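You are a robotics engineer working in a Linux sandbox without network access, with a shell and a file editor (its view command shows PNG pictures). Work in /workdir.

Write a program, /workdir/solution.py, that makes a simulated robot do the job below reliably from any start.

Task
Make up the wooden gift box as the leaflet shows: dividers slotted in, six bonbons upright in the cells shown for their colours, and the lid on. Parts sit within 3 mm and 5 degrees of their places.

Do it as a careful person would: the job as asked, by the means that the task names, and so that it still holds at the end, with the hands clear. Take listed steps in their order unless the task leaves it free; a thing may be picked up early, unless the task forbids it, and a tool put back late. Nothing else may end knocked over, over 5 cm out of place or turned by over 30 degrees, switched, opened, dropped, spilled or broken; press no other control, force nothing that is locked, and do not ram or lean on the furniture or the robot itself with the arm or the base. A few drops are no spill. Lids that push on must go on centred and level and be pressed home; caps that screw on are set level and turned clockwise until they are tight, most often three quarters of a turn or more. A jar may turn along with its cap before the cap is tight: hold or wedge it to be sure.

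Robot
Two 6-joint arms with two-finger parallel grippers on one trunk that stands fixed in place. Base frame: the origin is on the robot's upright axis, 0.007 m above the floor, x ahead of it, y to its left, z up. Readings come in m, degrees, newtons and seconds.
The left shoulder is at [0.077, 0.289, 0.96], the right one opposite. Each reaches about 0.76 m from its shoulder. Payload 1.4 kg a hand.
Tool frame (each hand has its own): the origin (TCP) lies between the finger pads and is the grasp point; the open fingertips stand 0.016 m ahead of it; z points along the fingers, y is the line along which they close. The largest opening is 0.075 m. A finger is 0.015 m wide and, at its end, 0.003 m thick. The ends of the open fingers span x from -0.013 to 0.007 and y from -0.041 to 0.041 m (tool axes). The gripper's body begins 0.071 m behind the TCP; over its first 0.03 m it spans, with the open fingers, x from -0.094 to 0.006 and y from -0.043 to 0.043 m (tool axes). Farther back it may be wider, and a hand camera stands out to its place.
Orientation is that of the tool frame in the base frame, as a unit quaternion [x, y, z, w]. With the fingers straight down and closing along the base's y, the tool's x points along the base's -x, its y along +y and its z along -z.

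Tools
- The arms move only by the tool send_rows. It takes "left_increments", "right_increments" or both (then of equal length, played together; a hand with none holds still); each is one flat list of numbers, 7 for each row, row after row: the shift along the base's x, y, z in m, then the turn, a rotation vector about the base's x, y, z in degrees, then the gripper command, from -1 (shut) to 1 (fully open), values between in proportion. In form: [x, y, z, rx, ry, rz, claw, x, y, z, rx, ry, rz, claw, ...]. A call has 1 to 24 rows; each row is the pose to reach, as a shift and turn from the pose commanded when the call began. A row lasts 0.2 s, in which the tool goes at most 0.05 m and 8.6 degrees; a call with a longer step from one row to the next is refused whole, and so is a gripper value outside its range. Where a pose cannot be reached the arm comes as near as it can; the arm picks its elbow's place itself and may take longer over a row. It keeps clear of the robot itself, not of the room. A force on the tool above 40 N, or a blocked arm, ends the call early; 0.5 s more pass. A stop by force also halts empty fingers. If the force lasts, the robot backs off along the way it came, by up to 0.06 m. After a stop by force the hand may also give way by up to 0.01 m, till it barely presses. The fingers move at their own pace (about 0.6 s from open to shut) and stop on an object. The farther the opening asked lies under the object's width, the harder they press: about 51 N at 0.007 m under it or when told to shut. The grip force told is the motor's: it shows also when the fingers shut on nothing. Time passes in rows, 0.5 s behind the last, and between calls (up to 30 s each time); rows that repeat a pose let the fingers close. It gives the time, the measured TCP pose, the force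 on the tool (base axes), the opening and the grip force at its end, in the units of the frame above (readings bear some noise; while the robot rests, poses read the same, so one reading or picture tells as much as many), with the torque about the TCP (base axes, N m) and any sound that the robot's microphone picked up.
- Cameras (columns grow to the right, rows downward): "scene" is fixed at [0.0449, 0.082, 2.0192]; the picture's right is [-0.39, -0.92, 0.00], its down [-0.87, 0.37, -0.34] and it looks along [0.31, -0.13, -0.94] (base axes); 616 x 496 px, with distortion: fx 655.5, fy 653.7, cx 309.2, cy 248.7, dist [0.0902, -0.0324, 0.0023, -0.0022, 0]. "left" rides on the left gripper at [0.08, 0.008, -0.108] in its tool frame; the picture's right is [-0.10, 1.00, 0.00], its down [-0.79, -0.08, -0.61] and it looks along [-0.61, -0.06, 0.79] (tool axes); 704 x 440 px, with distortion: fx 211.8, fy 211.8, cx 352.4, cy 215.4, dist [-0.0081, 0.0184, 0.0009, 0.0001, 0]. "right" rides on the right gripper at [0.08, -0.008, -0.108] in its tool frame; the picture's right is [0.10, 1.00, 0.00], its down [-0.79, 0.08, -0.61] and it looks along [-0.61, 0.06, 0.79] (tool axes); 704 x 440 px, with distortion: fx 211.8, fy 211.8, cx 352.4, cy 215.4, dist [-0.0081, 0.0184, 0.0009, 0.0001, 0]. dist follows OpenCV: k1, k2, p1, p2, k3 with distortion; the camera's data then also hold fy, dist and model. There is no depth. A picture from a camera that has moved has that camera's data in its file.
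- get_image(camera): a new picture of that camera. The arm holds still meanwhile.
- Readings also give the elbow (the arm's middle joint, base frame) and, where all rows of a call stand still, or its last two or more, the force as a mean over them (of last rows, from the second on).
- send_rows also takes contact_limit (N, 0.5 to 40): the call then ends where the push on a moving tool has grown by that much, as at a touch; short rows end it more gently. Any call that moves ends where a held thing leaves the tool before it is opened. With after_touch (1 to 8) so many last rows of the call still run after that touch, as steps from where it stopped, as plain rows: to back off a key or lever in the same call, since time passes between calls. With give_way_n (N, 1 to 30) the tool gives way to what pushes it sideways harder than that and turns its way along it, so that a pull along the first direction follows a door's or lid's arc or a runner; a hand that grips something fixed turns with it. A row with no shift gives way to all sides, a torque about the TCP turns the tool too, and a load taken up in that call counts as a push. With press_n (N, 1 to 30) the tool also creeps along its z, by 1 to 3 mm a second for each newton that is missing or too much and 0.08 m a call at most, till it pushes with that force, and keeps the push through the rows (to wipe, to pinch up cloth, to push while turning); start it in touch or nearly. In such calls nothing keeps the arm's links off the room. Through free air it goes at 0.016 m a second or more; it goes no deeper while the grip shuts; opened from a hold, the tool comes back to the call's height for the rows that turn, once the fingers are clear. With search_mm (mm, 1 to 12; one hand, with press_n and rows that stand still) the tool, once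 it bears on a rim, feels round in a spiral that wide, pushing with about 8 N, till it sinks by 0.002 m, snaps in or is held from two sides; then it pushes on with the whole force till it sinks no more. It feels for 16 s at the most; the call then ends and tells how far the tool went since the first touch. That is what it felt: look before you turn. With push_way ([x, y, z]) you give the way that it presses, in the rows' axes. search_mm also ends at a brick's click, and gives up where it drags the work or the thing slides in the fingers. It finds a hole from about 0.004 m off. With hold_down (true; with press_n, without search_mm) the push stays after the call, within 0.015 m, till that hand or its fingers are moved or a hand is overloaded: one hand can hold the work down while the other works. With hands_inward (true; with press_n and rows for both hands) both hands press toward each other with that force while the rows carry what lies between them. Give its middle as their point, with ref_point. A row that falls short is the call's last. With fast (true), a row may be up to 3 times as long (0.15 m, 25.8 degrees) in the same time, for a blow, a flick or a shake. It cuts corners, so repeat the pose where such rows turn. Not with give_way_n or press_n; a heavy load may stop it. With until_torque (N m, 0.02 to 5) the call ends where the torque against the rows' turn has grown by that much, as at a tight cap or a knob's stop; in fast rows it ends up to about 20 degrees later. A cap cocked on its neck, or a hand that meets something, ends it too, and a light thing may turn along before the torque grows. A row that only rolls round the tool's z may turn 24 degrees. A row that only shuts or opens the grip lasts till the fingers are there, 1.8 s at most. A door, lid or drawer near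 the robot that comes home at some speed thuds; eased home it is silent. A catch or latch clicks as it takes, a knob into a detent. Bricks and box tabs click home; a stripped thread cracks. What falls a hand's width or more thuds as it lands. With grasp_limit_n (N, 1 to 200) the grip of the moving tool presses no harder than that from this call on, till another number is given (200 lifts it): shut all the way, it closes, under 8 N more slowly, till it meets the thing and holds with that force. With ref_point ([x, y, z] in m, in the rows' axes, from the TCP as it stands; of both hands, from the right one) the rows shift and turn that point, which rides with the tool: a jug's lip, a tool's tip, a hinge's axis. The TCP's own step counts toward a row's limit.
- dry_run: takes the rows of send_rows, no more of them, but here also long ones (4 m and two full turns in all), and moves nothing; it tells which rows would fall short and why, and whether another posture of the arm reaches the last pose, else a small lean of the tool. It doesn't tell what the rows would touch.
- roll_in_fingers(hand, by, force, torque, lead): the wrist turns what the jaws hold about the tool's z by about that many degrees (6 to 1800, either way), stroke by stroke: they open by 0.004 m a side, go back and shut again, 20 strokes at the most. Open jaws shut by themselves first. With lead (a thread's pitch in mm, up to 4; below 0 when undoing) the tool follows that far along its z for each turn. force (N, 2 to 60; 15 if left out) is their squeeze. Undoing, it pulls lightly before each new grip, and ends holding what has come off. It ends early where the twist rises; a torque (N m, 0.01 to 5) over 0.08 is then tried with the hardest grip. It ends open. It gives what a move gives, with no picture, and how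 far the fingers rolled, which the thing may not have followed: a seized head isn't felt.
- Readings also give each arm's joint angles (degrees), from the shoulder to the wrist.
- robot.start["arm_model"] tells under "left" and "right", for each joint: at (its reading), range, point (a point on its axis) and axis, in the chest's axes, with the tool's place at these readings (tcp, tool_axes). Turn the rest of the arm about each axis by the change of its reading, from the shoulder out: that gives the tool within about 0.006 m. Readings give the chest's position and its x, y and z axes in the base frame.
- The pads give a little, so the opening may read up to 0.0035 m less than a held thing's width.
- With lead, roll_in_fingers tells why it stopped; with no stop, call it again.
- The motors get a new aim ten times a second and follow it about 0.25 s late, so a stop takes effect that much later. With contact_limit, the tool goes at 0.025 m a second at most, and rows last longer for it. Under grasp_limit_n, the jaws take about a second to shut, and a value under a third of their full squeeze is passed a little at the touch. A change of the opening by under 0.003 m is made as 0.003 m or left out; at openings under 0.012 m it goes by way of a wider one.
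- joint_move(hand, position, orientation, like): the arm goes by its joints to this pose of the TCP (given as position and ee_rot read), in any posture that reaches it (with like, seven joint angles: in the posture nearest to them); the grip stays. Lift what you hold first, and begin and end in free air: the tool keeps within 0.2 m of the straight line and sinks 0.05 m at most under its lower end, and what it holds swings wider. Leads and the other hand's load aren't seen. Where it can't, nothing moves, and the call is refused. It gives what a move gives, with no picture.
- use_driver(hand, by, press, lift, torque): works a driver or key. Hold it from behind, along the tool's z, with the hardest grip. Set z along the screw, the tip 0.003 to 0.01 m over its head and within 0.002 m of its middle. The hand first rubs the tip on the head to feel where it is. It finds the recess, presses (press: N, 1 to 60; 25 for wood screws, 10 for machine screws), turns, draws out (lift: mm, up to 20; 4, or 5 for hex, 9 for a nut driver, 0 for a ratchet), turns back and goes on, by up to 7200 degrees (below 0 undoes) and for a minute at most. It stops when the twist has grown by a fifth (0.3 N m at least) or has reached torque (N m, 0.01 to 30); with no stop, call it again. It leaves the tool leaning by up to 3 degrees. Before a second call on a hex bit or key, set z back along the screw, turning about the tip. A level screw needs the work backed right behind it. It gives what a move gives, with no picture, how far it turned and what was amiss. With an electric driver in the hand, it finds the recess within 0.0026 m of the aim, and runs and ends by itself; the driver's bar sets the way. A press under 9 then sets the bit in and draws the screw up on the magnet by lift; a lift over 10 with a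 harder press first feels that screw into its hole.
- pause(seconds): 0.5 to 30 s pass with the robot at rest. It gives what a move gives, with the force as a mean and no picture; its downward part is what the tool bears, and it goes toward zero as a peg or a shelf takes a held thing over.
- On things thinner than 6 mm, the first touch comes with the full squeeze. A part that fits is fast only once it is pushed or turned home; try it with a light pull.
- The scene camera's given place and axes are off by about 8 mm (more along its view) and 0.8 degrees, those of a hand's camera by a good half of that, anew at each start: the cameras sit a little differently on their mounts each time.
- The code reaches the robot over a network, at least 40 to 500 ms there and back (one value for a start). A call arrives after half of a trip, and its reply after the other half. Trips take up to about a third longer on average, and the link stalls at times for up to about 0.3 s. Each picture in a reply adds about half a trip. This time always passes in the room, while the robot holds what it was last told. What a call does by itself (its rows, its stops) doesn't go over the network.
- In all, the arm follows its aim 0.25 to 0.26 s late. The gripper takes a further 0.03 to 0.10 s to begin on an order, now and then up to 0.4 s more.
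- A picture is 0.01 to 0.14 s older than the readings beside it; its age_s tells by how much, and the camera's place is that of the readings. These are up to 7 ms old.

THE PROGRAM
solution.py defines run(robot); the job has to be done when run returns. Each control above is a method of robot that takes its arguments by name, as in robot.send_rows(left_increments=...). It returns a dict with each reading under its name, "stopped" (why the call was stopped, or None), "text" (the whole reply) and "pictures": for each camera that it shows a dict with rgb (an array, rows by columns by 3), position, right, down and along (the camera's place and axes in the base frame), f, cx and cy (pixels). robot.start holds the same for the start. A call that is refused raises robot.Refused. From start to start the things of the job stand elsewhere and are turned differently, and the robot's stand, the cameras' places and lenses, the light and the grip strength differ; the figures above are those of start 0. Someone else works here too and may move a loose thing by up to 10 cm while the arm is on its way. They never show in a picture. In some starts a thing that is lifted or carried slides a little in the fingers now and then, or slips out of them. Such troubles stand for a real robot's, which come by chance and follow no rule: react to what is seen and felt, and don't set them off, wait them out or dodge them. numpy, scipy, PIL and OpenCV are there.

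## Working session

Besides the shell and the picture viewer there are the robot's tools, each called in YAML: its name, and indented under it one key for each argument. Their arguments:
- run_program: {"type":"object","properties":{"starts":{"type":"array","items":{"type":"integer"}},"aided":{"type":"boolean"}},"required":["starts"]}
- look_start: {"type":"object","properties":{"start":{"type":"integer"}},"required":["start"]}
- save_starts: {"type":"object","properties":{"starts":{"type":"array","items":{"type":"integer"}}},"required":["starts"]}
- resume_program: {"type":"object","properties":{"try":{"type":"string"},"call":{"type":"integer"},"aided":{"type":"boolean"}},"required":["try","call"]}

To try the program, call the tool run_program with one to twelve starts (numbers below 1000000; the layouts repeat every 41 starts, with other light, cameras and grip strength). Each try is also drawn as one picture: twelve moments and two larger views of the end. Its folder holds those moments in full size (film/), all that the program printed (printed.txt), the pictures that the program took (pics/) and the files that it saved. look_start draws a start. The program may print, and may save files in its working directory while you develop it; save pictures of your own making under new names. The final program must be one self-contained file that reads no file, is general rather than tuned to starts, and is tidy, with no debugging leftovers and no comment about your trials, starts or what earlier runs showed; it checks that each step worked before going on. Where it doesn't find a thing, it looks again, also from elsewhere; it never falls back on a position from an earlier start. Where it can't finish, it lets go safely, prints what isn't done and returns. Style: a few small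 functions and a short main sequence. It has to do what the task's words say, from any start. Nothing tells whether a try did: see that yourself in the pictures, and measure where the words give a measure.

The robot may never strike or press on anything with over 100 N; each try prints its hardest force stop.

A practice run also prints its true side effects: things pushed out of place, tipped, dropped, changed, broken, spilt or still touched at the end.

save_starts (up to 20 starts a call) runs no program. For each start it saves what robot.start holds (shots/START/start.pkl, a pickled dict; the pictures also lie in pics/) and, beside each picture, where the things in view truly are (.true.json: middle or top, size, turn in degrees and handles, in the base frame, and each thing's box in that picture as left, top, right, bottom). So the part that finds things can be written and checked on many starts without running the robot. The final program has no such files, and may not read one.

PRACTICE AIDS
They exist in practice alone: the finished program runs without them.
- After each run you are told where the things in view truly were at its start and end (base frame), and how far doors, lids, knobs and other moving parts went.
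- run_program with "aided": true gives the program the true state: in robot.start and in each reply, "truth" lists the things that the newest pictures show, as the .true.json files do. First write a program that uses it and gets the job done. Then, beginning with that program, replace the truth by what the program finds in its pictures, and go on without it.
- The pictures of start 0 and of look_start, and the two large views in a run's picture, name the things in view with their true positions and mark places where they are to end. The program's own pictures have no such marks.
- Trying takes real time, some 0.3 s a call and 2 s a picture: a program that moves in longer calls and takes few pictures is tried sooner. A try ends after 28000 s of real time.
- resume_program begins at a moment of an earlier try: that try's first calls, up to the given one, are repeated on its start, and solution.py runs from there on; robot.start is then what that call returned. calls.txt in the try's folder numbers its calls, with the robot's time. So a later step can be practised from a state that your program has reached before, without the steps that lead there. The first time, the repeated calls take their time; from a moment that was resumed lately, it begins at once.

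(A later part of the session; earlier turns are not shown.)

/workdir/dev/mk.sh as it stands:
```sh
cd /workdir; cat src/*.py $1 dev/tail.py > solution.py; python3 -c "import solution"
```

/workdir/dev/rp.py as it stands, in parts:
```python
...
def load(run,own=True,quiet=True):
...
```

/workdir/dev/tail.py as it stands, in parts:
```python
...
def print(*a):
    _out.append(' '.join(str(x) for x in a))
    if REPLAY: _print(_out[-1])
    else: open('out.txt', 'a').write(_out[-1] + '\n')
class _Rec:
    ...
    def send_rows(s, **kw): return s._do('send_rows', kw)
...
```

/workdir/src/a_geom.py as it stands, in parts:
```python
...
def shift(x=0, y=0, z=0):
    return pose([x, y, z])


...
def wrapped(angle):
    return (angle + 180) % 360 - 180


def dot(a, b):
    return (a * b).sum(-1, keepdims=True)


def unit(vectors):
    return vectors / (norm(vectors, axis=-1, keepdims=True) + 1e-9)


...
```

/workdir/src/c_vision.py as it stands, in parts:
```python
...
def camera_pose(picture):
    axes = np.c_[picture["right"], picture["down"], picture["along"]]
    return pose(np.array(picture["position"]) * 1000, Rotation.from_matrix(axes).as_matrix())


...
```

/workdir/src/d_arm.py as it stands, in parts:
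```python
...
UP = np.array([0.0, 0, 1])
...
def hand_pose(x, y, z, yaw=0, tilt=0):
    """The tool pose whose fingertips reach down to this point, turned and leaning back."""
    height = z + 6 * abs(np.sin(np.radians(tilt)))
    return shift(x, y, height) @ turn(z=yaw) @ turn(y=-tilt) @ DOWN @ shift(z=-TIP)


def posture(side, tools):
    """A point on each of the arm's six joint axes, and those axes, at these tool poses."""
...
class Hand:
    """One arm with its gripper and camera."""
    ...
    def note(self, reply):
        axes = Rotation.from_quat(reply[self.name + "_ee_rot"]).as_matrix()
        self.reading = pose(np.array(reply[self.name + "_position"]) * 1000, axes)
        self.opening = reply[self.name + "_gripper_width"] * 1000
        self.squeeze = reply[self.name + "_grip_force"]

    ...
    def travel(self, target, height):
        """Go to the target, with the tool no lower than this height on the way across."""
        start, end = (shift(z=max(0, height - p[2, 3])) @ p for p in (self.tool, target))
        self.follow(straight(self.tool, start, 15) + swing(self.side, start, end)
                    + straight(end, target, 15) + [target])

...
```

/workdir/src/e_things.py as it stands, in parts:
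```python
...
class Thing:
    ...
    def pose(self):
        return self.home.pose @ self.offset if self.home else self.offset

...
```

```bash
cd /workdir && s(){ dev/o $1 | awk -v a=$2 -v b=$3 '{ if (match($0,/#[0-9]+/)) n=substr($0,RSTART+1,RLENGTH-1)+0; if (n>=a && n<=b) print }' | grep -v TEXT | cut -c1-125; }; s 015_start5 30 110; echo; s 015_start7 30 143; echo; s 015_start25 50 153
```

```text
 #33 [1.5 -1.3 49.6 0.0 -0.5 -0.6] T[1.4 -1.4 50.0] 0 q 0.99 0.77 slid [-0.7 -0.3 -0.5] F0 w2.0
 #35 [-0.4 -1.0 45.9 -0.1 -5.5 -0.2] T[-0.7 -0.7 46.0] 5 q 0.98 0.75 slid [-0.7 -0.3 -0.5] F0 w2.0
 #37 [-0.0 -1.0 46.1 -0.1 -5.6 -0.2] T[-0.7 -0.7 46.0] 5 q 0.99 0.76 slid [-0.7 -0.3 -0.5] F-2 w2.0
 #39 [1.0 -1.0 48.2 -0.1 -5.9 -0.2] T[-0.0 -1.4 48.0] 5 q 0.99 0.77 slid [-0.7 -0.3 -0.5] F-1 w2.0
 #42 [1.4 1.3 34.3 -0.0 -6.1 0.8] T[0.0 1.4 34.0] 5 q 0.99 0.73 slid [-0.7 -0.3 -0.5] F0 w2.0
 #44 [0.5 0.7 32.9 -0.7 -6.1 0.2] T[-0.0 1.4 33.0] 6 q 0.99 0.64 slid [-0.7 -0.4 -0.4] F-1 w2.0
 #46 [0.3 0.0 27.3 -0.2 -0.4 -0.5] T[-0.0 -0.0 28.] 1 q 0.98 0.67 slid [-0.7 -0.4 -0.4] F0 w2.0
 #48 [0.9 -0.5 0.4 -0.9 -1.1 -0.1] T[1.4 -0.0 0.0] 1 q 0.99 0.73 slid [-0.7 -0.0 -1.3] F5 w2.0
 #52 box [0.9 1.0 89.3 1.8 -2.3 179.6] q 0.98 F [-1 0 -1] z 2.5
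 SEAT #52 long divider 2.2 [0.1 -0.0 -0.3] T[1.4 -0.0 0.0] 0 0.98
 PICK #52 long divider left at [310.8 64.7 746.5] tilt 20 yaw -43 to yaw -43
 #55 long divider [1.2 1.0 38.7 0.5 0.1 0.3] q 0.00 F [0 0 1] z 7.0
 #58 long divider [0.4 1.4 1.7 0.1 0.3 0.3] q 0.00 F [-1 -1 1] z 6.9
 #60 long divider [0.2 1.4 -0.4 0.1 0.3 0.3] q 0.00 F [0 0 0] z 6.8
 #62 long divider [-0.6 -0.5 -1.8 0.0 0.2 0.1] q 0.00 F [0 -1 0] z 7.5
 #64 long divider [-0.4 -0.5 -1.5 0.1 0.2 0.1] q 0.00 F [0 -1 -1] z 7.7
 #68 [-1.5 0.1 48.7 -0.7 -1.5 -0.1] T[-1.4 0.0 49.0] 2 q 0.99 0.76 slid [0.3 1.5 -2.0] F-1 w2.0
 #70 [1.1 0.2 47.2 -0.3 -6.0 -0.0] T[0.7 0.7 48.0] 6 q 0.99 0.78 slid [0.3 1.5 -2.0] F0 w2.0
 #73 [1.4 0.4 32.8 -0.3 -6.3 0.1] T[0.7 0.7 33.0] 6 q 0.99 0.77 slid [0.3 1.5 -2.0] F-1 w2.0
 #75 [0.2 -0.6 32.5 -0.3 -6.1 -0.2] T[-0.7 -0.7 33.0] 6 q 0.99 0.72 slid [0.3 1.5 -2.0] F0 w2.0
 #77 [-0.9 -1.4 29.6 -1.5 0.9 -1.8] T[-0.7 -0.7 30.0] 5 q 0.99 0.90 slid [0.3 2.1 -0.0] F5 w2.0
Trying again: the long divider is caught
 BACK #77
 #82 rack [-26.9 -1.1 38.7 0.5 -0.2 90.2] q 0.96 F [0 0 1] z 1.2
 #86 rack [-27.0 1.9 18.6 -0.8 -0.2 89.2] q 0.90 F [-6 1 18] z -0.1
 SQUARED #87 [0.9 -0.1 1.1 0.1 0.1 -0.4]
 #89 [-2.0 -0.2 46.0 -0.1 0.1 0.1] T[-2.8 0.0 47.0] 1 q 0.99 0.79 slid [0.9 1.1 0.1] F0 w2.0
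 #91 [-0.8 -1.5 44.6 -0.1 -5.9 -0.2] T[-2.9 -1.4 46.0] 6 q 1.00 0.76 slid [0.9 1.1 0.1] F-1 w2.0
 #93 [1.5 -1.5 46.3 -0.1 -6.2 -0.2] T[-0.0 -1.4 48.0] 6 q 0.99 0.80 slid [0.9 1.1 0.1] F-1 w2.0
 #95 [2.3 -1.5 47.5 -0.1 -6.3 -0.2] T[-0.0 -1.4 49.0] 6 q 0.99 0.80 slid [0.9 1.1 0.1] F-2 w2.0
 #97 [1.9 0.1 48.0 -0.0 -6.4 -0.1] T[-0.0 -0.0 49.] 6 q 0.99 0.83 slid [0.9 1.1 0.1] F-1 w2.0
 #100 [0.9 1.3 33.0 0.1 -6.0 0.9] T[-0.7 2.1 34.0] 6 q 0.99 0.72 slid [0.9 1.1 0.1] F1 w2.0
 #102 [0.8 0.9 33.8 0.1 -6.0 0.5] T[-1.4 1.4 35.0] 6 q 0.99 0.68 slid [0.9 1.1 0.1] F0 w2.0
 #104 [0.5 0.0 26.8 -0.9 -0.7 -0.4] T[-0.0 -0.0 28.] 0 q 0.99 0.64 slid [0.9 1.5 -0.3] F0 w2.0
 #106 [1.3 -0.4 -0.4 -0.2 -0.2 -0.5] T[-0.0 -0.0 1.] 1 q 1.00 0.62 slid [0.9 1.5 -0.3] F2 w2.0
 #110 box [0.7 1.1 89.8 0.2 -0.1 179.4] q 0.99 F [0 0 0] z 3.1
 SEAT #110 long divider 1.3 [0.0 -0.4 0.2] T[-0.0 -0.0 0.] 0 0.99
 PICK #110 short divider left at [324.2 246.6 751.1] tilt 20 yaw -17 to yaw 46

 #33 [-1.9 -0.1 50.7 -0.6 -0.5 -0.5] T[-2.2 0.3 51.0] 0 q 0.98 1.00 slid [0.9 0.2 -0.5] F1 w2.0
 #35 [-0.1 1.1 43.7 0.5 -5.9 -0.1] T[-1.7 1.1 44.0] 6 q 0.99 1.00 slid [0.9 0.2 -0.5] F0 w2.0
 #37 [0.7 -0.3 47.5 0.2 -6.1 -0.1] T[-1.4 -0.3 48.0] 6 q 0.98 0.99 slid [0.9 0.2 -0.5] F0 w2.0
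 #40 [2.4 -1.2 35.8 -0.2 -6.5 -0.6] T[1.1 -1.9 36.0] 6 q 0.99 1.00 slid [0.9 0.2 -0.5] F0 w2.0
 #42 [0.7 0.6 31.7 0.5 -6.1 0.3] T[-0.8 0.5 32.0] 6 q 0.98 1.00 slid [0.9 0.2 -0.5] F-1 w2.0
 #44 [0.2 -1.5 33.0 0.0 -1.9 -1.3] T[-0.6 -0.8 33.0] 2 q 0.99 1.00 slid [0.9 0.2 -0.5] F4 w2.0
Trying again: the long divider is caught
 BACK #44
 #49 rack [-25.9 -0.2 41.2 0.9 0.5 90.3] q 0.90 F [0 -1 0] z 0.2
 #51 rack [-27.0 -0.7 38.3 0.9 -0.3 90.1] q 0.93 F [1 -1 -1] z 0.1
 #55 rack [-26.3 1.0 21.5 1.1 -1.2 89.8] q 0.90 F [0 0 14] z 0.1
 SQUARED #56 [1.2 0.0 -0.5 0.3 0.2 -0.0]
 #58 [1.4 1.4 48.1 -0.1 0.5 -0.1] T[1.1 1.7 49.0] 1 q 0.99 1.00 slid [1.2 -0.5 0.2] F0 w2.0
 #60 [-1.0 0.7 43.1 0.5 -5.9 -0.1] T[-3.0 0.8 44.0] 6 q 0.98 1.00 slid [1.2 -0.5 0.2] F0 w2.0
 #62 [-0.1 -1.2 45.6 0.2 -6.0 -0.1] T[-1.9 -1.1 47.0] 6 q 0.99 0.99 slid [1.2 -0.5 0.2] F-1 w2.0
 #64 [-0.0 -1.3 46.3 0.2 -6.0 -0.1] T[-1.9 -1.1 47.0] 6 q 0.98 0.99 slid [1.2 -0.5 0.2] F0 w2.0
 #66 [-0.5 -0.1 48.1 0.2 -6.1 -0.1] T[-2.2 0.3 49.0] 6 q 0.98 0.99 slid [1.2 -0.5 0.2] F0 w2.0
 #68 [1.3 0.1 48.9 0.1 -6.1 -0.0] T[0.0 0.0 50.] 6 q 0.99 0.99 slid [1.2 -0.5 0.2] F-1 w2.0
 #71 [5.8 -0.3 35.8 -0.2 -6.3 0.4] T[3.6 -0.0 37.0] 6 q 0.99 1.00 slid [1.2 -0.5 0.2] F0 w2.0
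 #73 [4.0 2.3 32.3 0.4 -6.2 -0.2] T[2.5 1.9 33.0] 6 q 0.99 1.00 slid [1.2 -0.5 0.2] F0 w2.0
 #75 [3.4 -0.6 31.8 0.1 -2.1 0.2] T[2.2 -0.3 33.0] 2 q 0.99 1.00 slid [1.2 -0.5 0.2] F4 w2.0
Trying again: the long divider is caught
 BACK #75
 #80 rack [-25.7 -1.7 41.5 1.0 -0.1 90.4] q 0.93 F [0 0 1] z 0.0
 #82 rack [-26.6 -0.2 37.9 0.5 -0.0 90.7] q 0.94 F [-1 0 1] z 0.3
 #86 rack [-26.4 1.4 21.6 1.7 -0.6 90.6] q 0.91 F [-5 0 12] z -0.0
 SQUARED #87 [1.3 0.1 -0.8 0.1 0.0 0.1]
 #89 [2.2 0.1 47.8 -0.5 0.6 -0.0] T[1.4 0.3 49.0] 1 q 0.99 1.00 slid [1.4 -0.8 0.0] F1 w2.0
 #91 [0.1 0.9 43.0 0.3 -5.9 -0.1] T[-1.7 1.1 44.0] 6 q 0.98 1.00 slid [1.4 -0.8 0.0] F0 w2.0
 #93 [1.1 -1.5 46.9 -0.1 -6.0 -0.1] T[-0.6 -0.8 48.0] 6 q 0.98 0.99 slid [1.4 -0.8 0.0] F-1 w2.0
 #95 [0.5 -0.1 46.5 0.1 -5.9 -0.1] T[-2.2 0.3 48.0] 6 q 0.99 0.99 slid [1.4 -0.8 0.0] F0 w2.0
 #98 [2.6 -1.0 36.8 -0.5 -6.2 -0.5] T[0.8 -0.6 38.0] 6 q 0.98 1.00 slid [1.4 -0.8 0.0] F0 w2.0
 #100 [0.9 -0.1 34.9 0.1 -6.3 0.3] T[-0.6 -0.8 36.0] 6 q 0.98 1.00 slid [1.4 -0.8 0.0] F1 w2.0
 #102 [1.5 -0.3 27.4 -0.1 -0.6 0.0] T[0.8 -0.6 29.0] 1 q 0.98 0.99 slid [1.4 -0.8 0.0] F0 w2.0
 #104 [0.5 0.4 -0.1 0.2 -0.3 0.1] T[0.0 0.0 1.] 0 q 0.99 1.00 slid [1.4 -0.8 0.0] F1 w2.0
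 #108 box [-0.0 1.4 86.4 0.3 -0.0 0.1] q 0.98 F [1 1 0] z 2.3
 SEAT #108 long divider 4.2 [-0.1 -0.5 -4.2] T[0.0 0.0 0.] 0 0.92
 PICK #108 long divider left at [509.5 47.9 738.1] tilt 20 yaw 35 to yaw 35
 #111 long divider [1.2 -1.0 40.7 -0.4 -0.4 0.7] q 0.00 F [0 0 0] z 2.0
 #114 long divider [2.6 0.9 2.2 -0.0 -0.2 0.5] q 0.00 F [0 0 0] z 2.0
 #116 long divider [0.5 -0.2 0.5 -0.1 -0.2 0.3] q 0.00 F [1 1 1] z 1.9
 #120 [-0.5 -0.7 47.4 -0.0 -2.4 -0.6] T[-1.9 -1.1 51.0] 3 q 0.97 0.94 slid [0.2 1.4 -2.8] F0 w2.0
 #122 [-0.9 1.5 44.6 0.3 -5.8 -0.0] T[-3.0 0.8 48.0] 7 q 0.98 0.95 slid [0.2 1.4 -2.8] F-2 w2.0
 #124 [0.5 -1.6 49.2 -0.2 -7.0 -0.0] T[-2.5 -1.9 52.0] 7 q 0.98 0.96 slid [0.2 2.5 -3.8] F0 w2.0
 #126 [0.6 -3.0 51.0 -0.3 -6.7 -0.1] T[-2.2 -3.3 54.0] 7 q 0.96 0.95 slid [0.2 2.5 -3.8] F1 w2.0
 #128 [1.1 1.4 45.9 0.3 -6.5 0.1] T[-1.7 1.1 48.0] 6 q 0.98 0.95 slid [0.2 2.5 -3.8] F0 w2.0
 #130 [1.2 1.1 46.1 0.2 -6.5 0.1] T[-1.7 1.1 49.0] 6 q 0.97 0.95 slid [0.2 2.5 -3.8] F-1 w2.0
 #132 [3.3 -0.6 35.0 -0.2 -6.6 -0.1] T[0.8 -0.6 37.0] 7 q 0.98 0.96 slid [0.2 2.5 -3.8] F0 w2.0
 #134 [1.7 1.2 31.2 0.4 -6.3 0.7] T[-0.3 1.4 34.0] 6 q 0.98 0.94 slid [0.2 2.5 -3.8] F0 w2.0
 #137 [1.8 -0.6 26.6 -0.1 -0.3 -0.1] T[0.8 -0.6 29.0] 0 q 0.98 0.94 slid [0.2 2.5 -3.8] F0 w2.0
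 #139 [1.1 -0.0 0.7 -0.1 1.0 -0.1] T[0.0 0.0 3.] 0 q 0.97 1.00 slid [0.2 3.0 -2.5] F1 w2.0
 #143 box [-0.9 0.9 90.6 0.1 -2.3 -0.1] q 0.98 F [-1 0 -1] z 2.3
 SEAT #143 long divider 0.4 [-0.0 0.2 -0.2] T[0.0 0.0 0.] 0 0.92
 PICK #143 short divider left at [363.8 207.8 746.9] tilt 20 yaw 28 to yaw -56

 #50 long divider [-0.5 -0.2 -0.7 -0.2 -0.0 -0.0] q 0.88 F [-1 1 1] z 12.2
 #54 [0.6 4.0 52.3 -0.0 -0.3 0.6] T[0.3 4.5 52.0] 1 q 0.99 0.76 slid [-2.0 0.8 0.5] F0 w2.0
 #56 [-0.6 -2.9 43.8 -0.1 -6.0 -0.3] T[-1.5 -2.6 44.0] 6 q 0.99 0.71 slid [-2.0 0.8 0.5] F-1 w2.0
 #58 [2.6 1.0 49.1 0.0 -6.5 -0.0] T[1.9 1.2 49.0] 7 q 0.99 0.74 slid [-2.0 0.8 0.5] F0 w2.0
 #60 [-0.4 -0.5 46.3 -0.2 -6.1 -0.0] T[-0.9 0.5 46.0] 7 q 1.00 0.80 slid [-2.0 0.8 0.5] F-1 w2.0
 #62 [2.4 0.9 48.9 0.0 -6.5 -0.0] T[1.9 1.2 49.0] 7 q 0.99 0.75 slid [-2.0 0.8 0.5] F0 w2.0
 #64 [1.0 0.2 47.4 -0.1 -6.3 -0.0] T[0.5 0.9 47.0] 7 q 0.99 0.76 slid [-2.0 0.8 0.5] F0 w2.0
 #67 [2.3 0.9 34.0 -0.0 -6.5 -0.5] T[1.9 1.2 34.0] 7 q 0.99 0.78 slid [-2.0 0.8 0.5] F0 w2.0
 #69 [-0.2 -1.3 32.0 -0.0 -6.3 -0.8] T[-0.5 -0.8 32.0] 7 q 0.99 0.75 slid [-2.0 0.8 0.5] F0 w2.0
 #72 [1.2 0.6 31.1 -0.5 -6.0 0.3] T[1.4 0.3 29.0] 3 q 0.99 0.66 slid [-2.0 2.8 -0.9] F5 w2.0
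Trying again: the long divider is caught
 BACK #72
 #77 rack [-25.9 -1.5 38.1 0.7 -1.2 89.6] q 0.98 F [0 0 1] z 0.3
 #81 rack [-25.8 -0.1 17.5 0.8 -1.4 89.6] q 0.97 F [-3 0 10] z 0.1
 SQUARED #82 [-1.2 -0.2 0.2 -0.0 0.2 -0.0]
 #84 [1.2 4.6 51.8 0.5 2.2 1.1] T[1.8 4.8 52.0] 2 q 0.99 0.77 slid [-1.2 0.2 0.2] F0 w2.0
 #86 [-0.3 -2.3 44.5 -0.3 -5.8 0.4] T[-1.1 -1.7 45.0] 6 q 0.99 0.76 slid [-1.2 0.2 0.2] F0 w2.0
 #88 [1.6 0.9 47.0 -0.1 -6.3 0.4] T[0.5 0.8 47.0] 6 q 0.99 0.76 slid [-1.2 0.2 0.2] F-1 w2.0
 #90 [1.6 0.9 47.0 -0.1 -6.3 0.4] T[0.5 0.8 47.0] 6 q 0.99 0.78 slid [-1.2 0.2 0.2] F0 w2.0
 #93 [2.2 1.1 33.9 -0.0 -6.3 0.8] T[1.1 1.7 34.0] 6 q 0.99 0.73 slid [-1.2 0.2 0.2] F1 w2.0
 #95 [0.6 -0.8 31.3 -0.1 -6.0 -0.3] T[-0.5 -0.8 32.0] 6 q 0.99 0.70 slid [-1.2 0.2 0.2] F-1 w2.0
 #97 [0.4 1.6 32.6 0.1 -1.4 1.1] T[0.2 2.2 33.0] 2 q 0.99 0.71 slid [-1.2 0.2 0.2] F8 w2.0
Trying again: the long divider is caught
 BACK #97
 #102 rack [-25.4 -1.0 38.5 0.4 -0.8 90.2] q 0.98 F [0 0 1] z 0.5
 #106 rack [-25.5 0.1 17.5 0.6 -1.3 90.6] q 0.94 F [-3 0 8] z 0.3
 SQUARED #107 [-1.2 -0.2 0.2 -0.0 -0.0 -0.0]
 #109 [0.2 3.0 48.4 0.3 -0.1 0.9] T[-0.1 3.6 49.0] 0 q 0.99 0.77 slid [-1.2 0.2 -0.0] F0 w2.0
 #111 [0.3 -2.0 44.3 -0.2 -5.6 0.3] T[-1.1 -1.7 45.0] 6 q 0.99 0.75 slid [-1.2 0.2 -0.0] F0 w2.0
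 #113 [0.8 0.4 46.3 -0.0 -6.0 0.5] T[-0.3 1.4 47.0] 6 q 1.00 0.78 slid [-1.2 0.2 -0.0] F-1 w2.0
 #115 [3.4 1.7 35.0 0.1 -6.3 0.9] T[2.4 2.0 35.0] 6 q 0.99 0.75 slid [-1.2 0.2 -0.0] F0 w2.0
 #117 [0.6 -0.7 31.5 -0.3 -6.1 -0.3] T[-0.5 -0.8 32.0] 6 q 0.99 0.72 slid [-1.2 0.2 -0.0] F-1 w2.0
Trying again: the box is not where it was
 BACK #119
 #129 rack [-25.7 -0.7 38.2 1.0 -0.7 90.6] q 0.96 F [0 0 0] z 0.6
 #133 rack [-25.3 -0.7 17.3 1.2 -1.3 90.8] q 0.94 F [0 0 10] z 0.1
 SQUARED #134 [-1.3 -0.2 0.3 -0.1 0.2 -0.0]
 #136 [0.8 -1.8 46.1 0.3 0.8 1.1] T[0.3 -1.4 47.0] 1 q 0.99 0.76 slid [-1.3 0.3 0.2] F0 w2.0
 #138 [-1.0 -3.6 43.5 -0.4 -5.8 0.1] T[-2.1 -3.4 44.0] 6 q 0.99 0.75 slid [-1.3 0.3 0.2] F0 w2.0
 #140 [1.0 0.6 47.2 -0.2 -6.3 0.3] T[-0.8 0.5 47.0] 6 q 0.99 0.77 slid [-1.3 0.3 0.2] F0 w2.0
 #143 [1.1 0.8 34.0 -0.2 -6.1 0.6] T[-0.3 1.4 34.0] 6 q 0.99 0.72 slid [-1.3 0.3 0.2] F1 w2.0
 #145 [0.5 -0.9 32.0 -0.1 -6.1 -0.4] T[-1.4 -0.3 32.0] 6 q 0.99 0.70 slid [-1.3 0.3 0.2] F-1 w2.0
 #147 [-0.1 -0.3 26.6 0.0 -0.3 -0.1] T[0.0 0.0 27.] 0 q 0.99 0.74 slid [-1.3 0.3 0.2] F-1 w2.0
 #149 [-0.1 -0.5 -0.1 -0.1 -0.2 -0.1] T[-0.5 -0.8 0.0] 0 q 1.00 0.83 slid [-1.3 0.3 0.2] F2 w2.0
 #153 box [-0.4 -1.0 88.9 0.0 -0.1 -0.1] q 0.99 F [1 0 -1] z 3.4
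 SEAT #153 long divider 1.2 [-0.0 -0.6 -0.6] T[-0.0 0.0 0.] 0 0.97
 PICK #153 short divider left at [321.3 140.9 756.0] tilt 20 yaw -20 to yaw 32
```

```bash
cd /workdir && cat dev/rp.py | head -60; ls dev; python3 - <<'E'
import pickle
s,log=pickle.load(open('/workdir/runs/015_start20/log.pkl','rb'))
print(log[33][0],{k:v for k,v in log[32][2].items() if k not in('truth',)})
E
```

```text
"""replay: python3 dev/rp.py RUN [own] [n n n ...] -> sheet of the fits in those calls"""
import sys,glob,pickle,json,os,cv2,numpy as np
def load(run,own=True,quiet=True):
    d=glob.glob(f'/workdir/runs/*{run}')[0];G={}
    src=open(d+'/solution.py').read() if own else ''.join(open(f).read() for f in sorted(glob.glob('/workdir/src/*.py'))+['/workdir/dev/tail.py'])
    exec(compile(src,'sol','exec'),G);G['REPLAY']=True
    if quiet: G['_print']=lambda *a:0
    start,log=pickle.load(open(d+'/log.pkl','rb'));files=[f for f in sorted(glob.glob(d+'/pics/*.png'),key=lambda f:int(os.path.basename(f).split('_')[0])) if '/000_' not in f]
    idx={i+1:f for i,f in zip([i for i,l in enumerate(log) if l[0]=='get_image'],files)}
    class R:
        Refused=RuntimeError;n=0;stop=1e9
        def do(s,name,kw):
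            if s.n>=min(len(log),s.stop) or log[s.n][0]!=name: raise SystemExit
            o=dict(log[s.n][2]);s.n+=1
            if name=='get_image': o['pictures']={k:{**p,'n':s.n,'rgb':cv2.imread(idx[s.n])[...,::-1].copy()} for k,p in o['pictures'].items()}
            return o
        def send_rows(s,**kw): return s.do('send_rows',kw)
        def get_image(s,**kw): return s.do('get_image',kw)
        def pause(s,**kw): return s.do('pause',kw)
    r=R();r.start=start;r.log=log;r.idx=idx;return G,r
class Keep(dict):
    def setdefault(s,k,v): return dict.setdefault(s,k,v) if k in s.keep else v
def play(G,r,stop=1e9,keep=None):
    if keep is not None: G['FITS']=Keep();G['FITS'].keep={min([m for m in r.idx if m>=n] or [max(r.idx)]) for n in keep}
    r.stop=stop
    try: G['run'](r)
    except SystemExit: pass
def show(G,r,ns,k=2,box=(182,20,522,270),cols=2):
    ims=[]
    for n in ns:
        n=min([m for m in r.idx if m>=n] or [max(r.idx)])
        im=cv2.resize(cv2.imread(r.idx[n]),None,fx=k,fy=k,interpolation=cv2.INTER_CUBIC);txt=str(n)
        if n in G['FITS'] and not os.environ.get('RAW'):
            v,*F=G['FITS'][n];best={}
            for s,T,q in F:
                if q>best.get(id(s),(0,0,-1))[2]: best[id(s)]=(s,T,q)
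            for (s,T,q),col in zip(best.values(),[(0,255,0),(255,0,255),(255,255,0),(0,255,255)]*9):
                txt+=' %.2f'%q
                try:
                    for u in v.project(s,T)[1]: cv2.circle(im,tuple(int(round(a)) for a in (u+.5)*k-.5),int(k>=3),col,-1)
                except Exception: pass
        im=im[int(box[1]*k):int(box[3]*k),int(box[0]*k):int(box[2]*k)].copy();cv2.putText(im,txt,(3,16),0,.55,(0,255,255),2);ims.append(im)
    while len(ims)%cols: ims.append(ims[0]*0)
    cv2.imwrite('/workdir/tmp/a.png',np.vstack([np.hstack(ims[i:i+cols]) for i in range(0,len(ims),cols)]))
if __name__=='__main__':
    G,r=load(sys.argv[1],not os.environ.get('NEW'),not os.environ.get('NEW'));ns=[int(a) for a in sys.argv[2:]]
    if not os.environ.get('RAW'): play(G,r,max(ns)+4 if ns else 1e9,ns)
    if ns: show(G,r,ns,*eval(os.environ.get('V','()')))
ed.py
mk.sh
o
rp.py
t1.py
t10.py
t11.py
t12.py
t13.py
t14.py
t15.py
t16.py
t17.py
t18.py
t19.py
t2.py
t20.py
t21.py
t22.py
t23.py
t24.py
t25.py
t26.py
t27.py
t28.py
t29.py
t3.py
t30.py
t31.py
t32.py
t33.py
t4.py
t5.py
t6.py
t7.py
t8.py
t9.py
tail.py
u.py
v0.py
x1.py
x2.py
x3.py
x4.py
xlib.py
get_image {'stopped': None, 'text': "t: 86.6\nleft_position: [0.4747, 0.0019, 0.8194]\nleft_ee_rot: [0.605, 0.777, -0.097, 0.143]\nleft_wrist_force: [-2.7, 2.8, 0.2]\nleft_mean force: [-3.03, 2.13, 0.45]\nleft_moment: [0.0, 0.01, 0.02]\nleft_gripper_width: 0.002\nleft_grip_force: 56.0\nleft_joint angles: [34.9, 52.9, 0.0, 64.1, 46.9, 78.1, -39.2]\nleft_elbow: [0.2491, 0.1679, 1.1188]\nright_position: [0.3011, -0.4179, 0.9496]\nright_ee_rot: [-0.012, 0.998, 0.005, 0.057]\nright_wrist_force: [-1.3, 0.8, -1.4]\nright_mean force: [-1.19, 0.93, -0.65]\nright_moment: [-0.03, -0.04, -0.03]\nright_gripper_width: 0.0751\nright_grip_force: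 0.0\nright_joint angles: [-24.0, 3.0, 0.0, 107.6, 63.7, 86.7, -25.3]\nright_elbow: [0.0909, -0.3142, 1.224]\nleft joints allow a turn about the tool's z of: [80.0, -160.0]\nchest position: [0.0002, -0.0001, 0.9599]\nchest axes: [[1.0, 0.0, 0.0], [0.0, 1.0, 0.0], [0.0, 0.0, 1.0]]", 't': 86.6, 'left_position': [0.4747, 0.0019, 0.8194], 'left_ee_rot': [0.605, 0.777, -0.097, 0.143], 'left_wrist_force': [-2.7, 2.8, 0.2], 'left_mean force': [-3.03, 2.13, 0.45], 'left_moment': [0.0, 0.01, 0.02], 'left_gripper_width': 0.002, 'left_grip_force': 56.0, 'left_joint angles': [34.9, 52.9, 0.0, 64.1, 46.9, 78.1, -39.2], 'left_elbow': [0.2491, 0.1679, 1.1188], 'right_position': [0.3011, -0.4179, 0.9496], 'right_ee_rot': [-0.012, 0.998, 0.005, 0.057], 'right_wrist_force': [-1.3, 0.8, -1.4], 'right_mean force': [-1.19, 0.93, -0.65], 'right_moment': [-0.03, -0.04, -0.03], 'right_gripper_width': 0.0751, 'right_grip_force': 0.0, 'right_joint angles': [-24.0, 3.0, 0.0, 107.6, 63.7, 86.7, -25.3], 'right_elbow': [0.0909, -0.3142, 1.224], "left joints allow a turn about the tool's z of": [80.0, -160.0], 'chest position': [0.0002, -0.0001, 0.9599], 'chest axes': [[1.0, 0.0, 0.0], [0.0, 1.0, 0.0], [0.0, 0.0, 1.0]], 'pictures': {}}
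```

```bash
cd /workdir && cat > dev/t34.py <<'E'
import pickle,glob,sys,numpy as np
G={};exec(''.join(open(f).read() for f in sorted(glob.glob('/workdir/src/*.py'))),G);globals().update(G)
np.set_printoptions(precision=2,suppress=True,linewidth=200)
def angles(side,T):
    (foot,sh,el,cuff,wr,_),(up,ac,_,_,a5,z)=posture(side,T)
    out=np.cross(ac,UP)
    def pit(v): return np.arctan2(-dot(v,UP),dot(v,out))
    q1=np.arctan2(out[...,1:2],out[...,0:1]);p2=pit(el-sh);p3=pit(cuff-el);p4=pit(wr-cuff)
    down=unit(wr-cuff)
    q5=np.arctan2(dot(np.cross(down,z),a5),dot(down,z))
    x=T[...,:3,0];q6=np.arctan2(dot(np.cross(a5,x),z),dot(a5,x))
    q=np.degrees(np.concatenate([q1,p2,p3-p2,p4-p3,q5,q6],-1));q[...,5]=wrapped(q[...,5]+180);return q
def calls(run):
    s,log=pickle.load(open(glob.glob(f'/workdir/runs/*{run}/log.pkl')[0],'rb'))
    rd=lambda o,n:pose(np.array(o[n+'_position'])*1e3,Rotation.from_quat(o[n+'_ee_rot']).as_matrix())
    res={}
    for n,side in(('left',1),('right',-1)):
        C=rd(s,n);out=[];ep=0
        for i,(name,kw,o) in enumerate(log):
            if name!='send_rows' or n+'_increments' not in kw: continue
            r=np.array(kw[n+'_increments']).reshape(-1,7)
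            P=pose(C[:3,3]+r[:,:3]*1e3,Rotation.from_rotvec(r[:,3:6],degrees=True).as_matrix()@C[:3,:3]);R=rd(o,n)
            bad=o['stopped'] or 'out of reach' in o['text']
            out.append(dict(n=i+1,path=angles(side,P),q=angles(side,R),ja=np.delete(o[n+'_joint angles'],2),F=np.array(o[n+'_wrist_force']),ep=ep,bad=bad,R=R,C=P[-1],w=o[n+'_gripper_width']))
            C=R if bad else P[-1];ep+=bool(bad)
        res[n]=out
    return res
if __name__=='__main__':
    c=calls(sys.argv[1])[sys.argv[2]];prev=None
    for d in c:
        if prev is not None and int(sys.argv[3])<=d['n']<=int(sys.argv[4]): print(d['n'],len(d['path']),'dc',d['path'][-1]-prev['path'][-1],'dq',d['q']-prev['q'],'e',d['q']-d['path'][-1])
        prev=d
    print(c[20]['q'],c[20]['ja']);print(c[40]['q'],c[40]['ja'])
E
python3 dev/t34.py 015_start20 left 22 110 | sed 's/  */ /g'
```

```text
23 3 dc [0. 0. 0. 0. 0. 0.] dq [ 0.09 0.25 -0.26 0.21 -0.17 0.08] e [-0.09 -0.01 -0.2 0.33 0.2 -0.42]
25 17 dc [-37.55 12.1 24.8 -52.9 6.45 -33.98] dq [-37.56 12.01 24.98 -52.93 6.36 -33.65] e [-0.1 -0.1 -0.02 0.3 0.11 -0.09]
27 3 dc [ 0.33 0.02 -0.4 0.84 -0.1 0.6 ] dq [ 0.55 0.25 -0.59 0.54 -0.26 0.61] e [ 0.13 0.13 -0.21 0. -0.05 -0.07]
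28 6 dc [-0.02 4.35 1.57 -5.93 0.01 -0.01] dq [-0.05 4.17 1.74 -5.68 -0.02 -0.06] e [ 0.09 -0.05 -0.05 0.25 -0.08 -0.12]
30 3 dc [0. 0. 0. 0. 0. 0.] dq [-0.09 0. -0.12 -0.07 0.19 -0.05] e [-0. -0.05 -0.17 0.18 0.11 -0.18]
31 7 dc [-0.01 -2.97 -1.07 3.99 0.11 -0.18] dq [ 0.04 -2.48 -0.98 3.66 -0.17 0. ] e [ 0.04 0.44 -0.08 -0.16 -0.17 0.01]
32 13 dc [-13.59 11.94 -25.75 13.91 -7.89 21.72] dq [-13.34 12.05 -26.29 14.01 -7.82 21.68] e [ 0.3 0.55 -0.62 -0.05 -0.09 -0.04]
33 12 dc [ -8.18 23.44 -42.32 22.95 -8.82 27.46] dq [ -8.53 23.07 -42.23 23.23 -8.3 27.04] e [-0.05 0.18 -0.53 0.23 0.42 -0.46]
35 5 dc [ 1.78 -4.87 10.86 -10.98 -5.04 0.08] dq [ 1.56 -4.69 11.16 -10.94 -4.89 0.11] e [-0.28 0.36 -0.22 0.27 0.57 -0.43]
37 3 dc [ 0.34 -0.33 0.06 -0.13 0.16 -0.06] dq [ 0.62 -0.69 0.51 -0.3 -0.19 0.16] e [-0. 0. 0.22 0.1 0.22 -0.21]
39 3 dc [-0.05 0.26 -0.53 0.38 -0.01 -0.01] dq [-0.13 0.12 -0.96 0.33 -0.02 -0.07] e [-0.08 -0.14 -0.21 0.04 0.21 -0.27]
41 3 dc [-0.08 -0.17 1.17 -1.01 -0.08 -0.02] dq [-0.14 -0.1 1.61 -1.05 0.08 -0.03] e [-0.14 -0.07 0.23 0.01 0.37 -0.28]
43 3 dc [-0.14 0.08 -0.63 0.55 0.11 -0.02] dq [ 0. 0.14 -1.13 0.64 -0.04 0.01] e [-0. -0.01 -0.27 0.09 0.22 -0.25]
45 3 dc [-0.06 -0.09 0.57 -0.43 -0.02 -0.05] dq [-0.04 0.02 0.27 0.05 -0.06 -0.08] e [ 0.01 0.1 -0.57 0.57 0.18 -0.27]
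47 14 dc [-0.2 0.51 1.04 -1.55 0.11 -0.34] dq [-0.24 0.37 1.47 -1.66 0.17 -0.02] e [-0.03 -0.04 -0.14 0.46 0.24 0.06]
48 13 dc [ 0.14 0.89 0.03 -0.91 -0.16 0.24] dq [-0.02 0.97 -0.03 -1.06 0. -0.04] e [-0.18 0.05 -0.2 0.31 0.4 -0.22]
50 9 dc [ 0.51 -1.52 2.39 -0.94 0.09 0.02] dq [ 0.68 -1.01 1.96 -0.59 -0.14 0.22] e [-0.01 0.56 -0.63 0.67 0.17 -0.03]
52 23 dc [-1.19 3.86 -6.64 7.27 4.69 -0.5 ] dq [-1.25 3.42 -6.3 6.63 4.46 -0.59] e [-0.06 0.12 -0.29 0.03 -0.06 -0.12]
54 11 dc [-0.16 3.24 0.74 -4.01 0.16 -0.33] dq [-0.03 2.68 1.19 -3.63 -0.08 -0.08] e [ 0.07 -0.44 0.16 0.41 -0.3 0.13]
56 3 dc [0. 0. 0. 0. 0. 0.] dq [ 0.01 0.34 -0.46 0.36 0. 0.04] e [ 0.08 -0.11 -0.3 0.77 -0.29 0.16]
57 10 dc [ 0.09 -4.24 -3.26 7.86 -0.3 0.17] dq [ 0.03 -4. -2.55 6.32 0.1 0.02] e [ 0.03 0.13 0.41 -0.77 0.1 0.02]
58 8 dc [-0.03 -2.45 -5.22 8.03 0.2 0.12] dq [-0.23 -2.5 -4.98 8.03 0.3 -0.03] e [-0.17 0.08 0.64 -0.77 0.2 -0.14]
60 3 dc [0. 0. 0. 0. 0. 0.] dq [ 0.02 0.04 -0.41 0.38 -0. 0.02] e [-0.15 0.12 0.23 -0.39 0.19 -0.12]
61 24 dc [ 14.33 -28.14 61. -36.35 18.62 -54.54] dq [ 14.49 -28.31 60.61 -35.71 18. -54.16] e [ 0. -0.05 -0.16 0.24 -0.42 0.26]
63 3 dc [ 0. 0.2 -0.15 -0.11 0.15 -0.18] dq [-0.11 0.38 -0.31 -0.03 0.52 -0.13] e [-0.1 0.14 -0.33 0.32 -0.05 0.3 ]
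64 6 dc [ 0. 4.04 1.49 -5.52 -0. 0. ] dq [-0.01 3.79 1.48 -5.01 0.07 -0.13] e [-0.12 -0.11 -0.33 0.83 0.01 0.16]
66 3 dc [ 0.04 0.05 0.33 -0.73 -0.13 0.15] dq [ 0.06 0.11 0.45 -0.82 -0.06 0.06] e [-0.1 -0.05 -0.21 0.75 0.08 0.08]
68 3 dc [0. 0. 0. 0. 0. 0.] dq [-0.05 -0.02 0.3 -0.54 -0.02 -0.04] e [-0.15 -0.07 0.09 0.2 0.06 0.04]
69 7 dc [-0.07 -2.63 -0.88 3.73 0.03 0.12] dq [-0.05 -2.64 -0.64 3.28 0.02 -0.05] e [-0.13 -0.07 0.33 -0.24 0.04 -0.12]
70 18 dc [-17.86 38.97 -76.94 44.27 9.89 -35.51] dq [-17.73 38.86 -77.32 44.36 9.8 -35.09] e [-0. -0.18 -0.05 -0.15 -0.04 0.29]
72 5 dc [ -1.99 -5.99 13.39 -12.08 6.79 -0.41] dq [ -1.84 -5.42 12.95 -11.2 6.45 -0.6 ] e [ 0.15 0.39 -0.48 0.74 -0.39 0.1 ]
74 3 dc [-0.15 -0.04 -0.6 0.55 0.23 -0.19] dq [-0.22 -0.04 -0.47 0.12 0.3 0.01] e [ 0.08 0.39 -0.35 0.31 -0.31 0.3 ]
76 20 dc [ 1.49 5.78 -7.65 6.81 -6.66 -0.11] dq [ 1.24 5.26 -7.39 6.38 -5.94 -0.63] e [-0.17 -0.13 -0.09 -0.12 0.41 -0.22]
78 4 dc [ 0.22 0.44 0.67 -1.4 -0.45 1.64] dq [ 0.33 0.57 0.68 -0.95 -0.46 1.53] e [-0.06 0. -0.07 0.34 0.4 -0.33]
80 16 dc [ 0.04 0.69 1.49 -2.43 -0.08 0.13] dq [ 0.16 0.71 1.17 -2.41 -0.53 0.17] e [ 0.06 0.02 -0.39 0.36 -0.06 -0.28]
82 7 dc [ 0.02 1.06 1.02 -1.96 0.04 -0.13] dq [ 0. 0.61 1.62 -2.24 0.16 0.03] e [ 0.05 -0.43 0.22 0.08 0.07 -0.12]
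84 3 dc [0. 0. 0. 0. 0. 0.] dq [-0. 0.69 -1.11 0.83 0.07 0.07] e [ 0.05 0.26 -0.9 0.91 0.13 -0.05]
85 10 dc [ 0.02 -3.04 -4.88 8.2 0.14 -0.07] dq [ 0.15 -2.75 -4.54 7.43 -0.02 0.01] e [ 0.17 0.54 -0.55 0.14 -0.02 0.03]
86 8 dc [-0.04 -2.35 -5.18 7.15 -0.1 0.12] dq [-0.07 -3.05 -4.82 7.22 0.01 0.01] e [ 0.15 -0.16 -0.19 0.2 0.09 -0.07]
88 3 dc [0. 0. 0. 0. 0. 0.] dq [ 0.05 -0.19 1.08 -0.57 -0.19 0.11] e [ 0.2 -0.35 0.89 -0.37 -0.1 0.04]
89 15 dc [ 11.51 -34.85 74.6 -45.09 -7.61 27.93] dq [ 11.21 -34.63 73.49 -44.13 -7.18 27.45] e [-0.1 -0.12 -0.23 0.58 0.34 -0.44]
91 3 dc [-0.01 0.27 -0.45 0.36 -0.09 0.13] dq [-0.21 0.33 -0.09 -0.08 0.09 0.03] e [-0.3 -0.05 0.14 0.14 0.51 -0.54]
92 6 dc [ 0.03 3.85 1.33 -5.19 -0.01 0.03] dq [ 0.45 3.83 0.97 -4.73 -0.74 0.55] e [ 0.12 -0.08 -0.23 0.61 -0.22 -0.02]
94 3 dc [0. 0. 0. 0. 0. 0.] dq [-0.05 0.15 -0.09 0. 0.14 -0.15] e [ 0.07 0.07 -0.32 0.61 -0.08 -0.16]
95 7 dc [ 0.03 -2.4 -1.24 4.01 -0.06 -0.21] dq [ 0.23 -2.42 -0.6 2.84 -0.11 0.11] e [ 0.28 0.06 0.32 -0.56 -0.13 0.15]
96 15 dc [ -8.12 25.85 -52.38 31.1 6.87 -24.57] dq [ -8.25 25.15 -52. 31.1 6.65 -24.51] e [ 0.15 -0.64 0.7 -0.56 -0.35 0.21]
98 5 dc [ -1.94 -4.24 9.71 -10.34 5.68 -0.44] dq [-1.89 -3.23 8.59 -8.97 5.46 -0.44] e [ 0.2 0.36 -0.41 0.82 -0.58 0.21]
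100 3 dc [-0.06 -0.05 -0.58 0.54 0.2 0.03] dq [-0.07 -0.32 0.09 -0.31 0.47 0.1 ] e [ 0.19 0.09 0.25 -0.03 -0.31 0.28]
102 20 dc [ 1.48 5.31 -6.18 6.2 -6.28 -0.05] dq [ 1.17 4.85 -5.99 5.42 -5.47 -0.63] e [-0.12 -0.37 0.45 -0.8 0.49 -0.3 ]
104 4 dc [ 0.49 0.71 0.3 -0.62 0.08 -1.1 ] dq [ 0.63 1.02 -0.27 0.32 -0.37 -0.49] e [ 0.02 -0.06 -0.12 0.14 0.05 0.31]
106 17 dc [-0.03 1.15 0.83 -2.01 0.08 0.12] dq [ 0.01 1.12 1. -2.12 -0. 0.01] e [ 0.05 -0.09 0.04 0.03 -0.03 0.2 ]
108 7 dc [-0.07 1.25 0.72 -2.07 -0.04 0.55] dq [-0.15 1.08 0.4 -1.41 0.07 0.21] e [-0.04 -0.26 -0.28 0.69 0.08 -0.15]
110 3 dc [0. 0. 0. 0. 0. 0.] dq [-0. -0.02 0.19 -0.19 -0.01 0.11] e [-0.04 -0.28 -0.09 0.5 0.06 -0.04]
[-33.29 -41.94 63.24 47.76 -16.81 39.31] [ 33.3 48.1 76.9 34.1 73.2 -39.4]
[-37.78 -28.73 43.16 61.66 15.98 -50.2 ] [ 37.8 61.2 57. 47.8 106. 50.1]
```

```bash
cd /workdir && cat > dev/t35.py <<'E'
import sys;sys.path.insert(0,'dev')
from t34 import *
s,log=pickle.load(open(glob.glob(f'/workdir/runs/*{sys.argv[1]}/log.pkl')[0],'rb'))
rd=lambda o,n:pose(np.array(o[n+'_position'])*1e3,Rotation.from_quat(o[n+'_ee_rot']).as_matrix())
M={n:inv(rd(s,n))@camera_pose(s['pictures'][n]) for n in('left','right')}
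D=[];P=[];last=None
for i,(name,kw,o) in enumerate(log):
    if name=='send_rows':
        for n in M:
            if last and n+'_increments' not in kw: P.append(norm((rd(o,n)-rd(last,n))[:3,3]))
        last=o
    else:
        n=kw['camera'];D.append((camera_pose(o['pictures'][n])-rd(last,n)@M[n])[:3,3])
print(np.percentile(norm(D,axis=1),[50,90,99,100]),np.percentile(P,[50,90,99,100]))
print([ (len(l[1].get('left_increments',[]))//7,l[2].get('t')) for l in log[32:60] if l[0]=='send_rows'])
E
python3 dev/t35.py 015_start20; python3 dev/t35.py 015_start7; head -50 dev/x2.py
```

```text
[0.47 0.75 0.98 1.03] [0.   0.1  0.1  0.14]
[(12, 86.6), (5, 88.6), (3, 90.1), (3, 91.6), (3, 93.1), (3, 94.6), (3, 96.1), (14, 99.8), (13, 103.1), (9, 105.8), (23, 111.3), (11, 114.5), (3, 116.2), (10, 118.9), (8, 121.2), (3, 122.7)]
[0.37 0.57 0.72 0.85] [0.   0.1  0.1  0.14]
[(4, 81.7), (3, 83.2), (13, 86.4), (13, 89.6), (9, 92.1), (24, 97.6), (7, 99.7), (3, 100.9), (16, 104.7), (3, 105.8), (3, 107.2), (10, 109.9), (18, 111.9), (3, 113.1), (19, 117.8), (5, 119.4)]
def ori(yaw,tilt=0,side=0): return rz(yaw)@ry(-tilt)@rx(side)@DOWN
def run(robot):
    L=Arm(robot,'left');Rr=Arm(robot,'right')
    b=thing(robot.start,'wooden gift box')[0];r=thing(robot.start,'slat rack')[0];l=thing(robot.start,'gift box lid')[0]
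    z=b['foot_top_z'][0]
    P=lambda t,h,yaw=0,f=0: np.array(t['centre'][:2]+[z+h])+rz(yaw)@[f,0,0]
    def shot(a,tag,p,R):
        a.go(p,R);a.look(tag)['arm']={k:v for k,v in a.o.items() if k not in('truth','pictures')}
    bo=thing(robot.start,'pink bonbon')[0]
    L.go([.3,.3,z+.2],DOWN)
    shot(Rr,'bon',P(bo,.09),ori(0,40));shot(Rr,'bon',P(bo,.075,0,.04),ori(0,50))
    Rr.go([.3,-.35,z+.2],DOWN)
    L.go(P(b,.15),ori(-76))
    for yaw,tilt,h,f in [(-76,0,.13,0),(-76,0,.1,0),(-76,0,.07,0),(-76,0,.07,-.03),(-76,0,.07,0),(-76,0,.07,.03),(-76,0,.07,.06),(-76,0,.07,.09),(-76,0,.07,0),(-76,20,.08,0),(-76,40,.09,-.03),(-76,40,.08,.11),(-76,25,.07,.14),(-40,0,.07,0),(14,0,.07,0),(14,0,.07,.04),(50,0,.07,0),(14,0,.07,0),(-76,0,.07,0),(-120,0,.07,0),(-166,0,.07,0),(-76,0,.07,0)]:
        shot(L,'box',P(b,h,yaw,f),ori(yaw,tilt))
    L.go(P(l,.12),ori(-10,10))
    for yaw,tilt,h,f in [(-10,10,.08,0),(-100,0,.08,0),(-50,10,.06,0),(-10,40,.07,.02)]:
        shot(L,'lid',P(l,h,yaw,f),ori(yaw,tilt))
    L.go(P(r,.15),ori(0))
    for yaw,tilt,h,f in [(0,0,.06,0),(-50,20,.07,0),(-90,40,.08,0.02),(-90,40,.08,-0.03),(-40,0,.1,0),(70,30,.08,0)]:
        shot(L,'rack',P(r,h,yaw,f),ori(yaw,tilt))
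    L.go(P(r,.2),ori(0))
    L.go([.36,.42,z+.1],ori(0))
    for c in (1,.5,0,-.5,-.9,-1):
        L.go(claw=c);shot(L,'fing',None,None)
    L.go([.4,.3,z+.2],ori(0),claw=0)
    L.go([.36,.1,z+.2],ori(0))
    shot(Rr,'other',[.32,.0,z+.2],ori(40,55))
    L.go([.36,.12,z+.2],ori(-90))
    shot(Rr,'other',None,None)
    dump()
```

```bash
cd /workdir && cat > dev/x5.py <<'E'
def run(robot):
    h = Hand(robot, "left", 1)
    def rows(tag, L, **k):
        o = robot.send_rows(left_increments=[x for d in L for x in [d[0]/1e3, d[1]/1e3, d[2]/1e3, 0, 0, 0, 1]], **k)
        h.note(o); h.command = shift(*L[-1]) @ h.command
        return (h.reading - h.command)[:3, 3]
    def series(tag, LL, **k): print(' ' + tag, ' '.join('%.1f,%.1f,%.1f' % tuple(rows(tag, L, **k)) for L in LL))
    Z = (0, 0, 0)
    def fresh():
        h.sag = np.zeros(3); h.travel(hand_pose(400, 100, 900, -20, 20), 900); h.sag = np.zeros(3); h.travel(hand_pose(475, 0, 850, -60, 20), 900)
        print(' moved', (h.reading - h.command)[:3, 3])
    for n, c in ((1, 10), (3, 8), (10, 5), (24, 3)):
        fresh(); series('still%d' % n, [[Z] * n] * c)
    for n in (1, 3, 8):
        series('y+1x%d' % n, [[(0, 1, 0)] * n] * 6); series('y-1x%d' % n, [[(0, -1, 0)] * n] * 6)
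    for n in (1, 2, 3, 8, 16):
        series('y3x%d' % n, [[(0, s * 3, 0)] * n for s in (1, -1) * 3])
    series('ramp', [[(0, 0, s * 10 * (i + 1) / 24) for i in range(24)] for s in (1, -1) * 3])
    series('ramp+hold', [[(0, 0, s * 10 * min(1, (i + 1) / 12)) for i in range(24)] for s in (1, -1) * 3])
    series('z1', [[(0, 0, -1)]] * 10)
    series('cl', [[(0, s * 3, 0)] * 3 for s in (1, -1) * 3], contact_limit=30)
E
sh dev/mk.sh dev/x5.py
```

```text
(no output)
```

run_program:
  starts: [25]
  aided: true

```text
start 25: the program ran to its end; ended at 271 s after 128 calls; force stops 0; side effects: none; picture: runs/016_start25/film.png
truly, at the start (base frame, m): wooden gift box middle [0.558, 0.009, 0.763], turned -7.0 degrees; long divider middle [0.34, 0.176, 0.764], turned -19.0 degrees; short divider middle [0.327, 0.138, 0.764], turned -19.0 degrees; short divider middle [0.314, 0.1, 0.764], turned -19.0 degrees; brown bonbon middle [0.418, -0.139, 0.759], turned 84.0 degrees; purple bonbon middle [0.476, -0.145, 0.759], turned 84.0 degrees; green bonbon middle [0.47, -0.202, 0.759], turned 84.0 degrees; orange bonbon middle [0.534, -0.15, 0.759], turned 84.0 degrees; pink bonbon middle [0.528, -0.208, 0.759], turned 84.0 degrees; white bonbon middle [0.586, -0.214, 0.759], turned 84.0 degrees; gift box lid middle [0.567, 0.193, 0.757], turned -91.0 degrees; slat rack middle [0.327, 0.138, 0.752], turned -109.0 degrees; yellow bonbon middle [0.412, -0.197, 0.759], turned 84.0 degrees; bonbon dish middle [0.502, -0.176, 0.747], turned -96.0 degrees
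truly, at the end (base frame, m): wooden gift box middle [0.558, 0.009, 0.763], turned -7.0 degrees; long divider middle [0.34, 0.176, 0.764], turned -19.0 degrees; short divider middle [0.327, 0.138, 0.764], turned -19.0 degrees; short divider middle [0.314, 0.1, 0.764], turned -19.0 degrees; brown bonbon middle [0.418, -0.139, 0.759], turned 84.0 degrees; purple bonbon middle [0.476, -0.145, 0.759], turned 84.0 degrees; green bonbon middle [0.47, -0.202, 0.759], turned 84.0 degrees; orange bonbon middle [0.534, -0.15, 0.759], turned 84.0 degrees; white bonbon middle [0.586, -0.214, 0.759], turned 84.0 degrees; gift box lid middle [0.567, 0.193, 0.757], turned -91.0 degrees; bonbon dish middle [0.502, -0.176, 0.747], turned -96.0 degrees; slat rack middle [0.327, 0.138, 0.752], turned -109.0 degrees; blue bonbon middle [0.591, -0.156, 0.759], turned 84.0 degrees; yellow bonbon middle [0.412, -0.197, 0.759], turned 84.0 degrees; gift box leaflet middle [0.781, 0.024, 0.876], turned -98.0 degrees
END calls 128 pics 0 t 270.6 cpu 0
```

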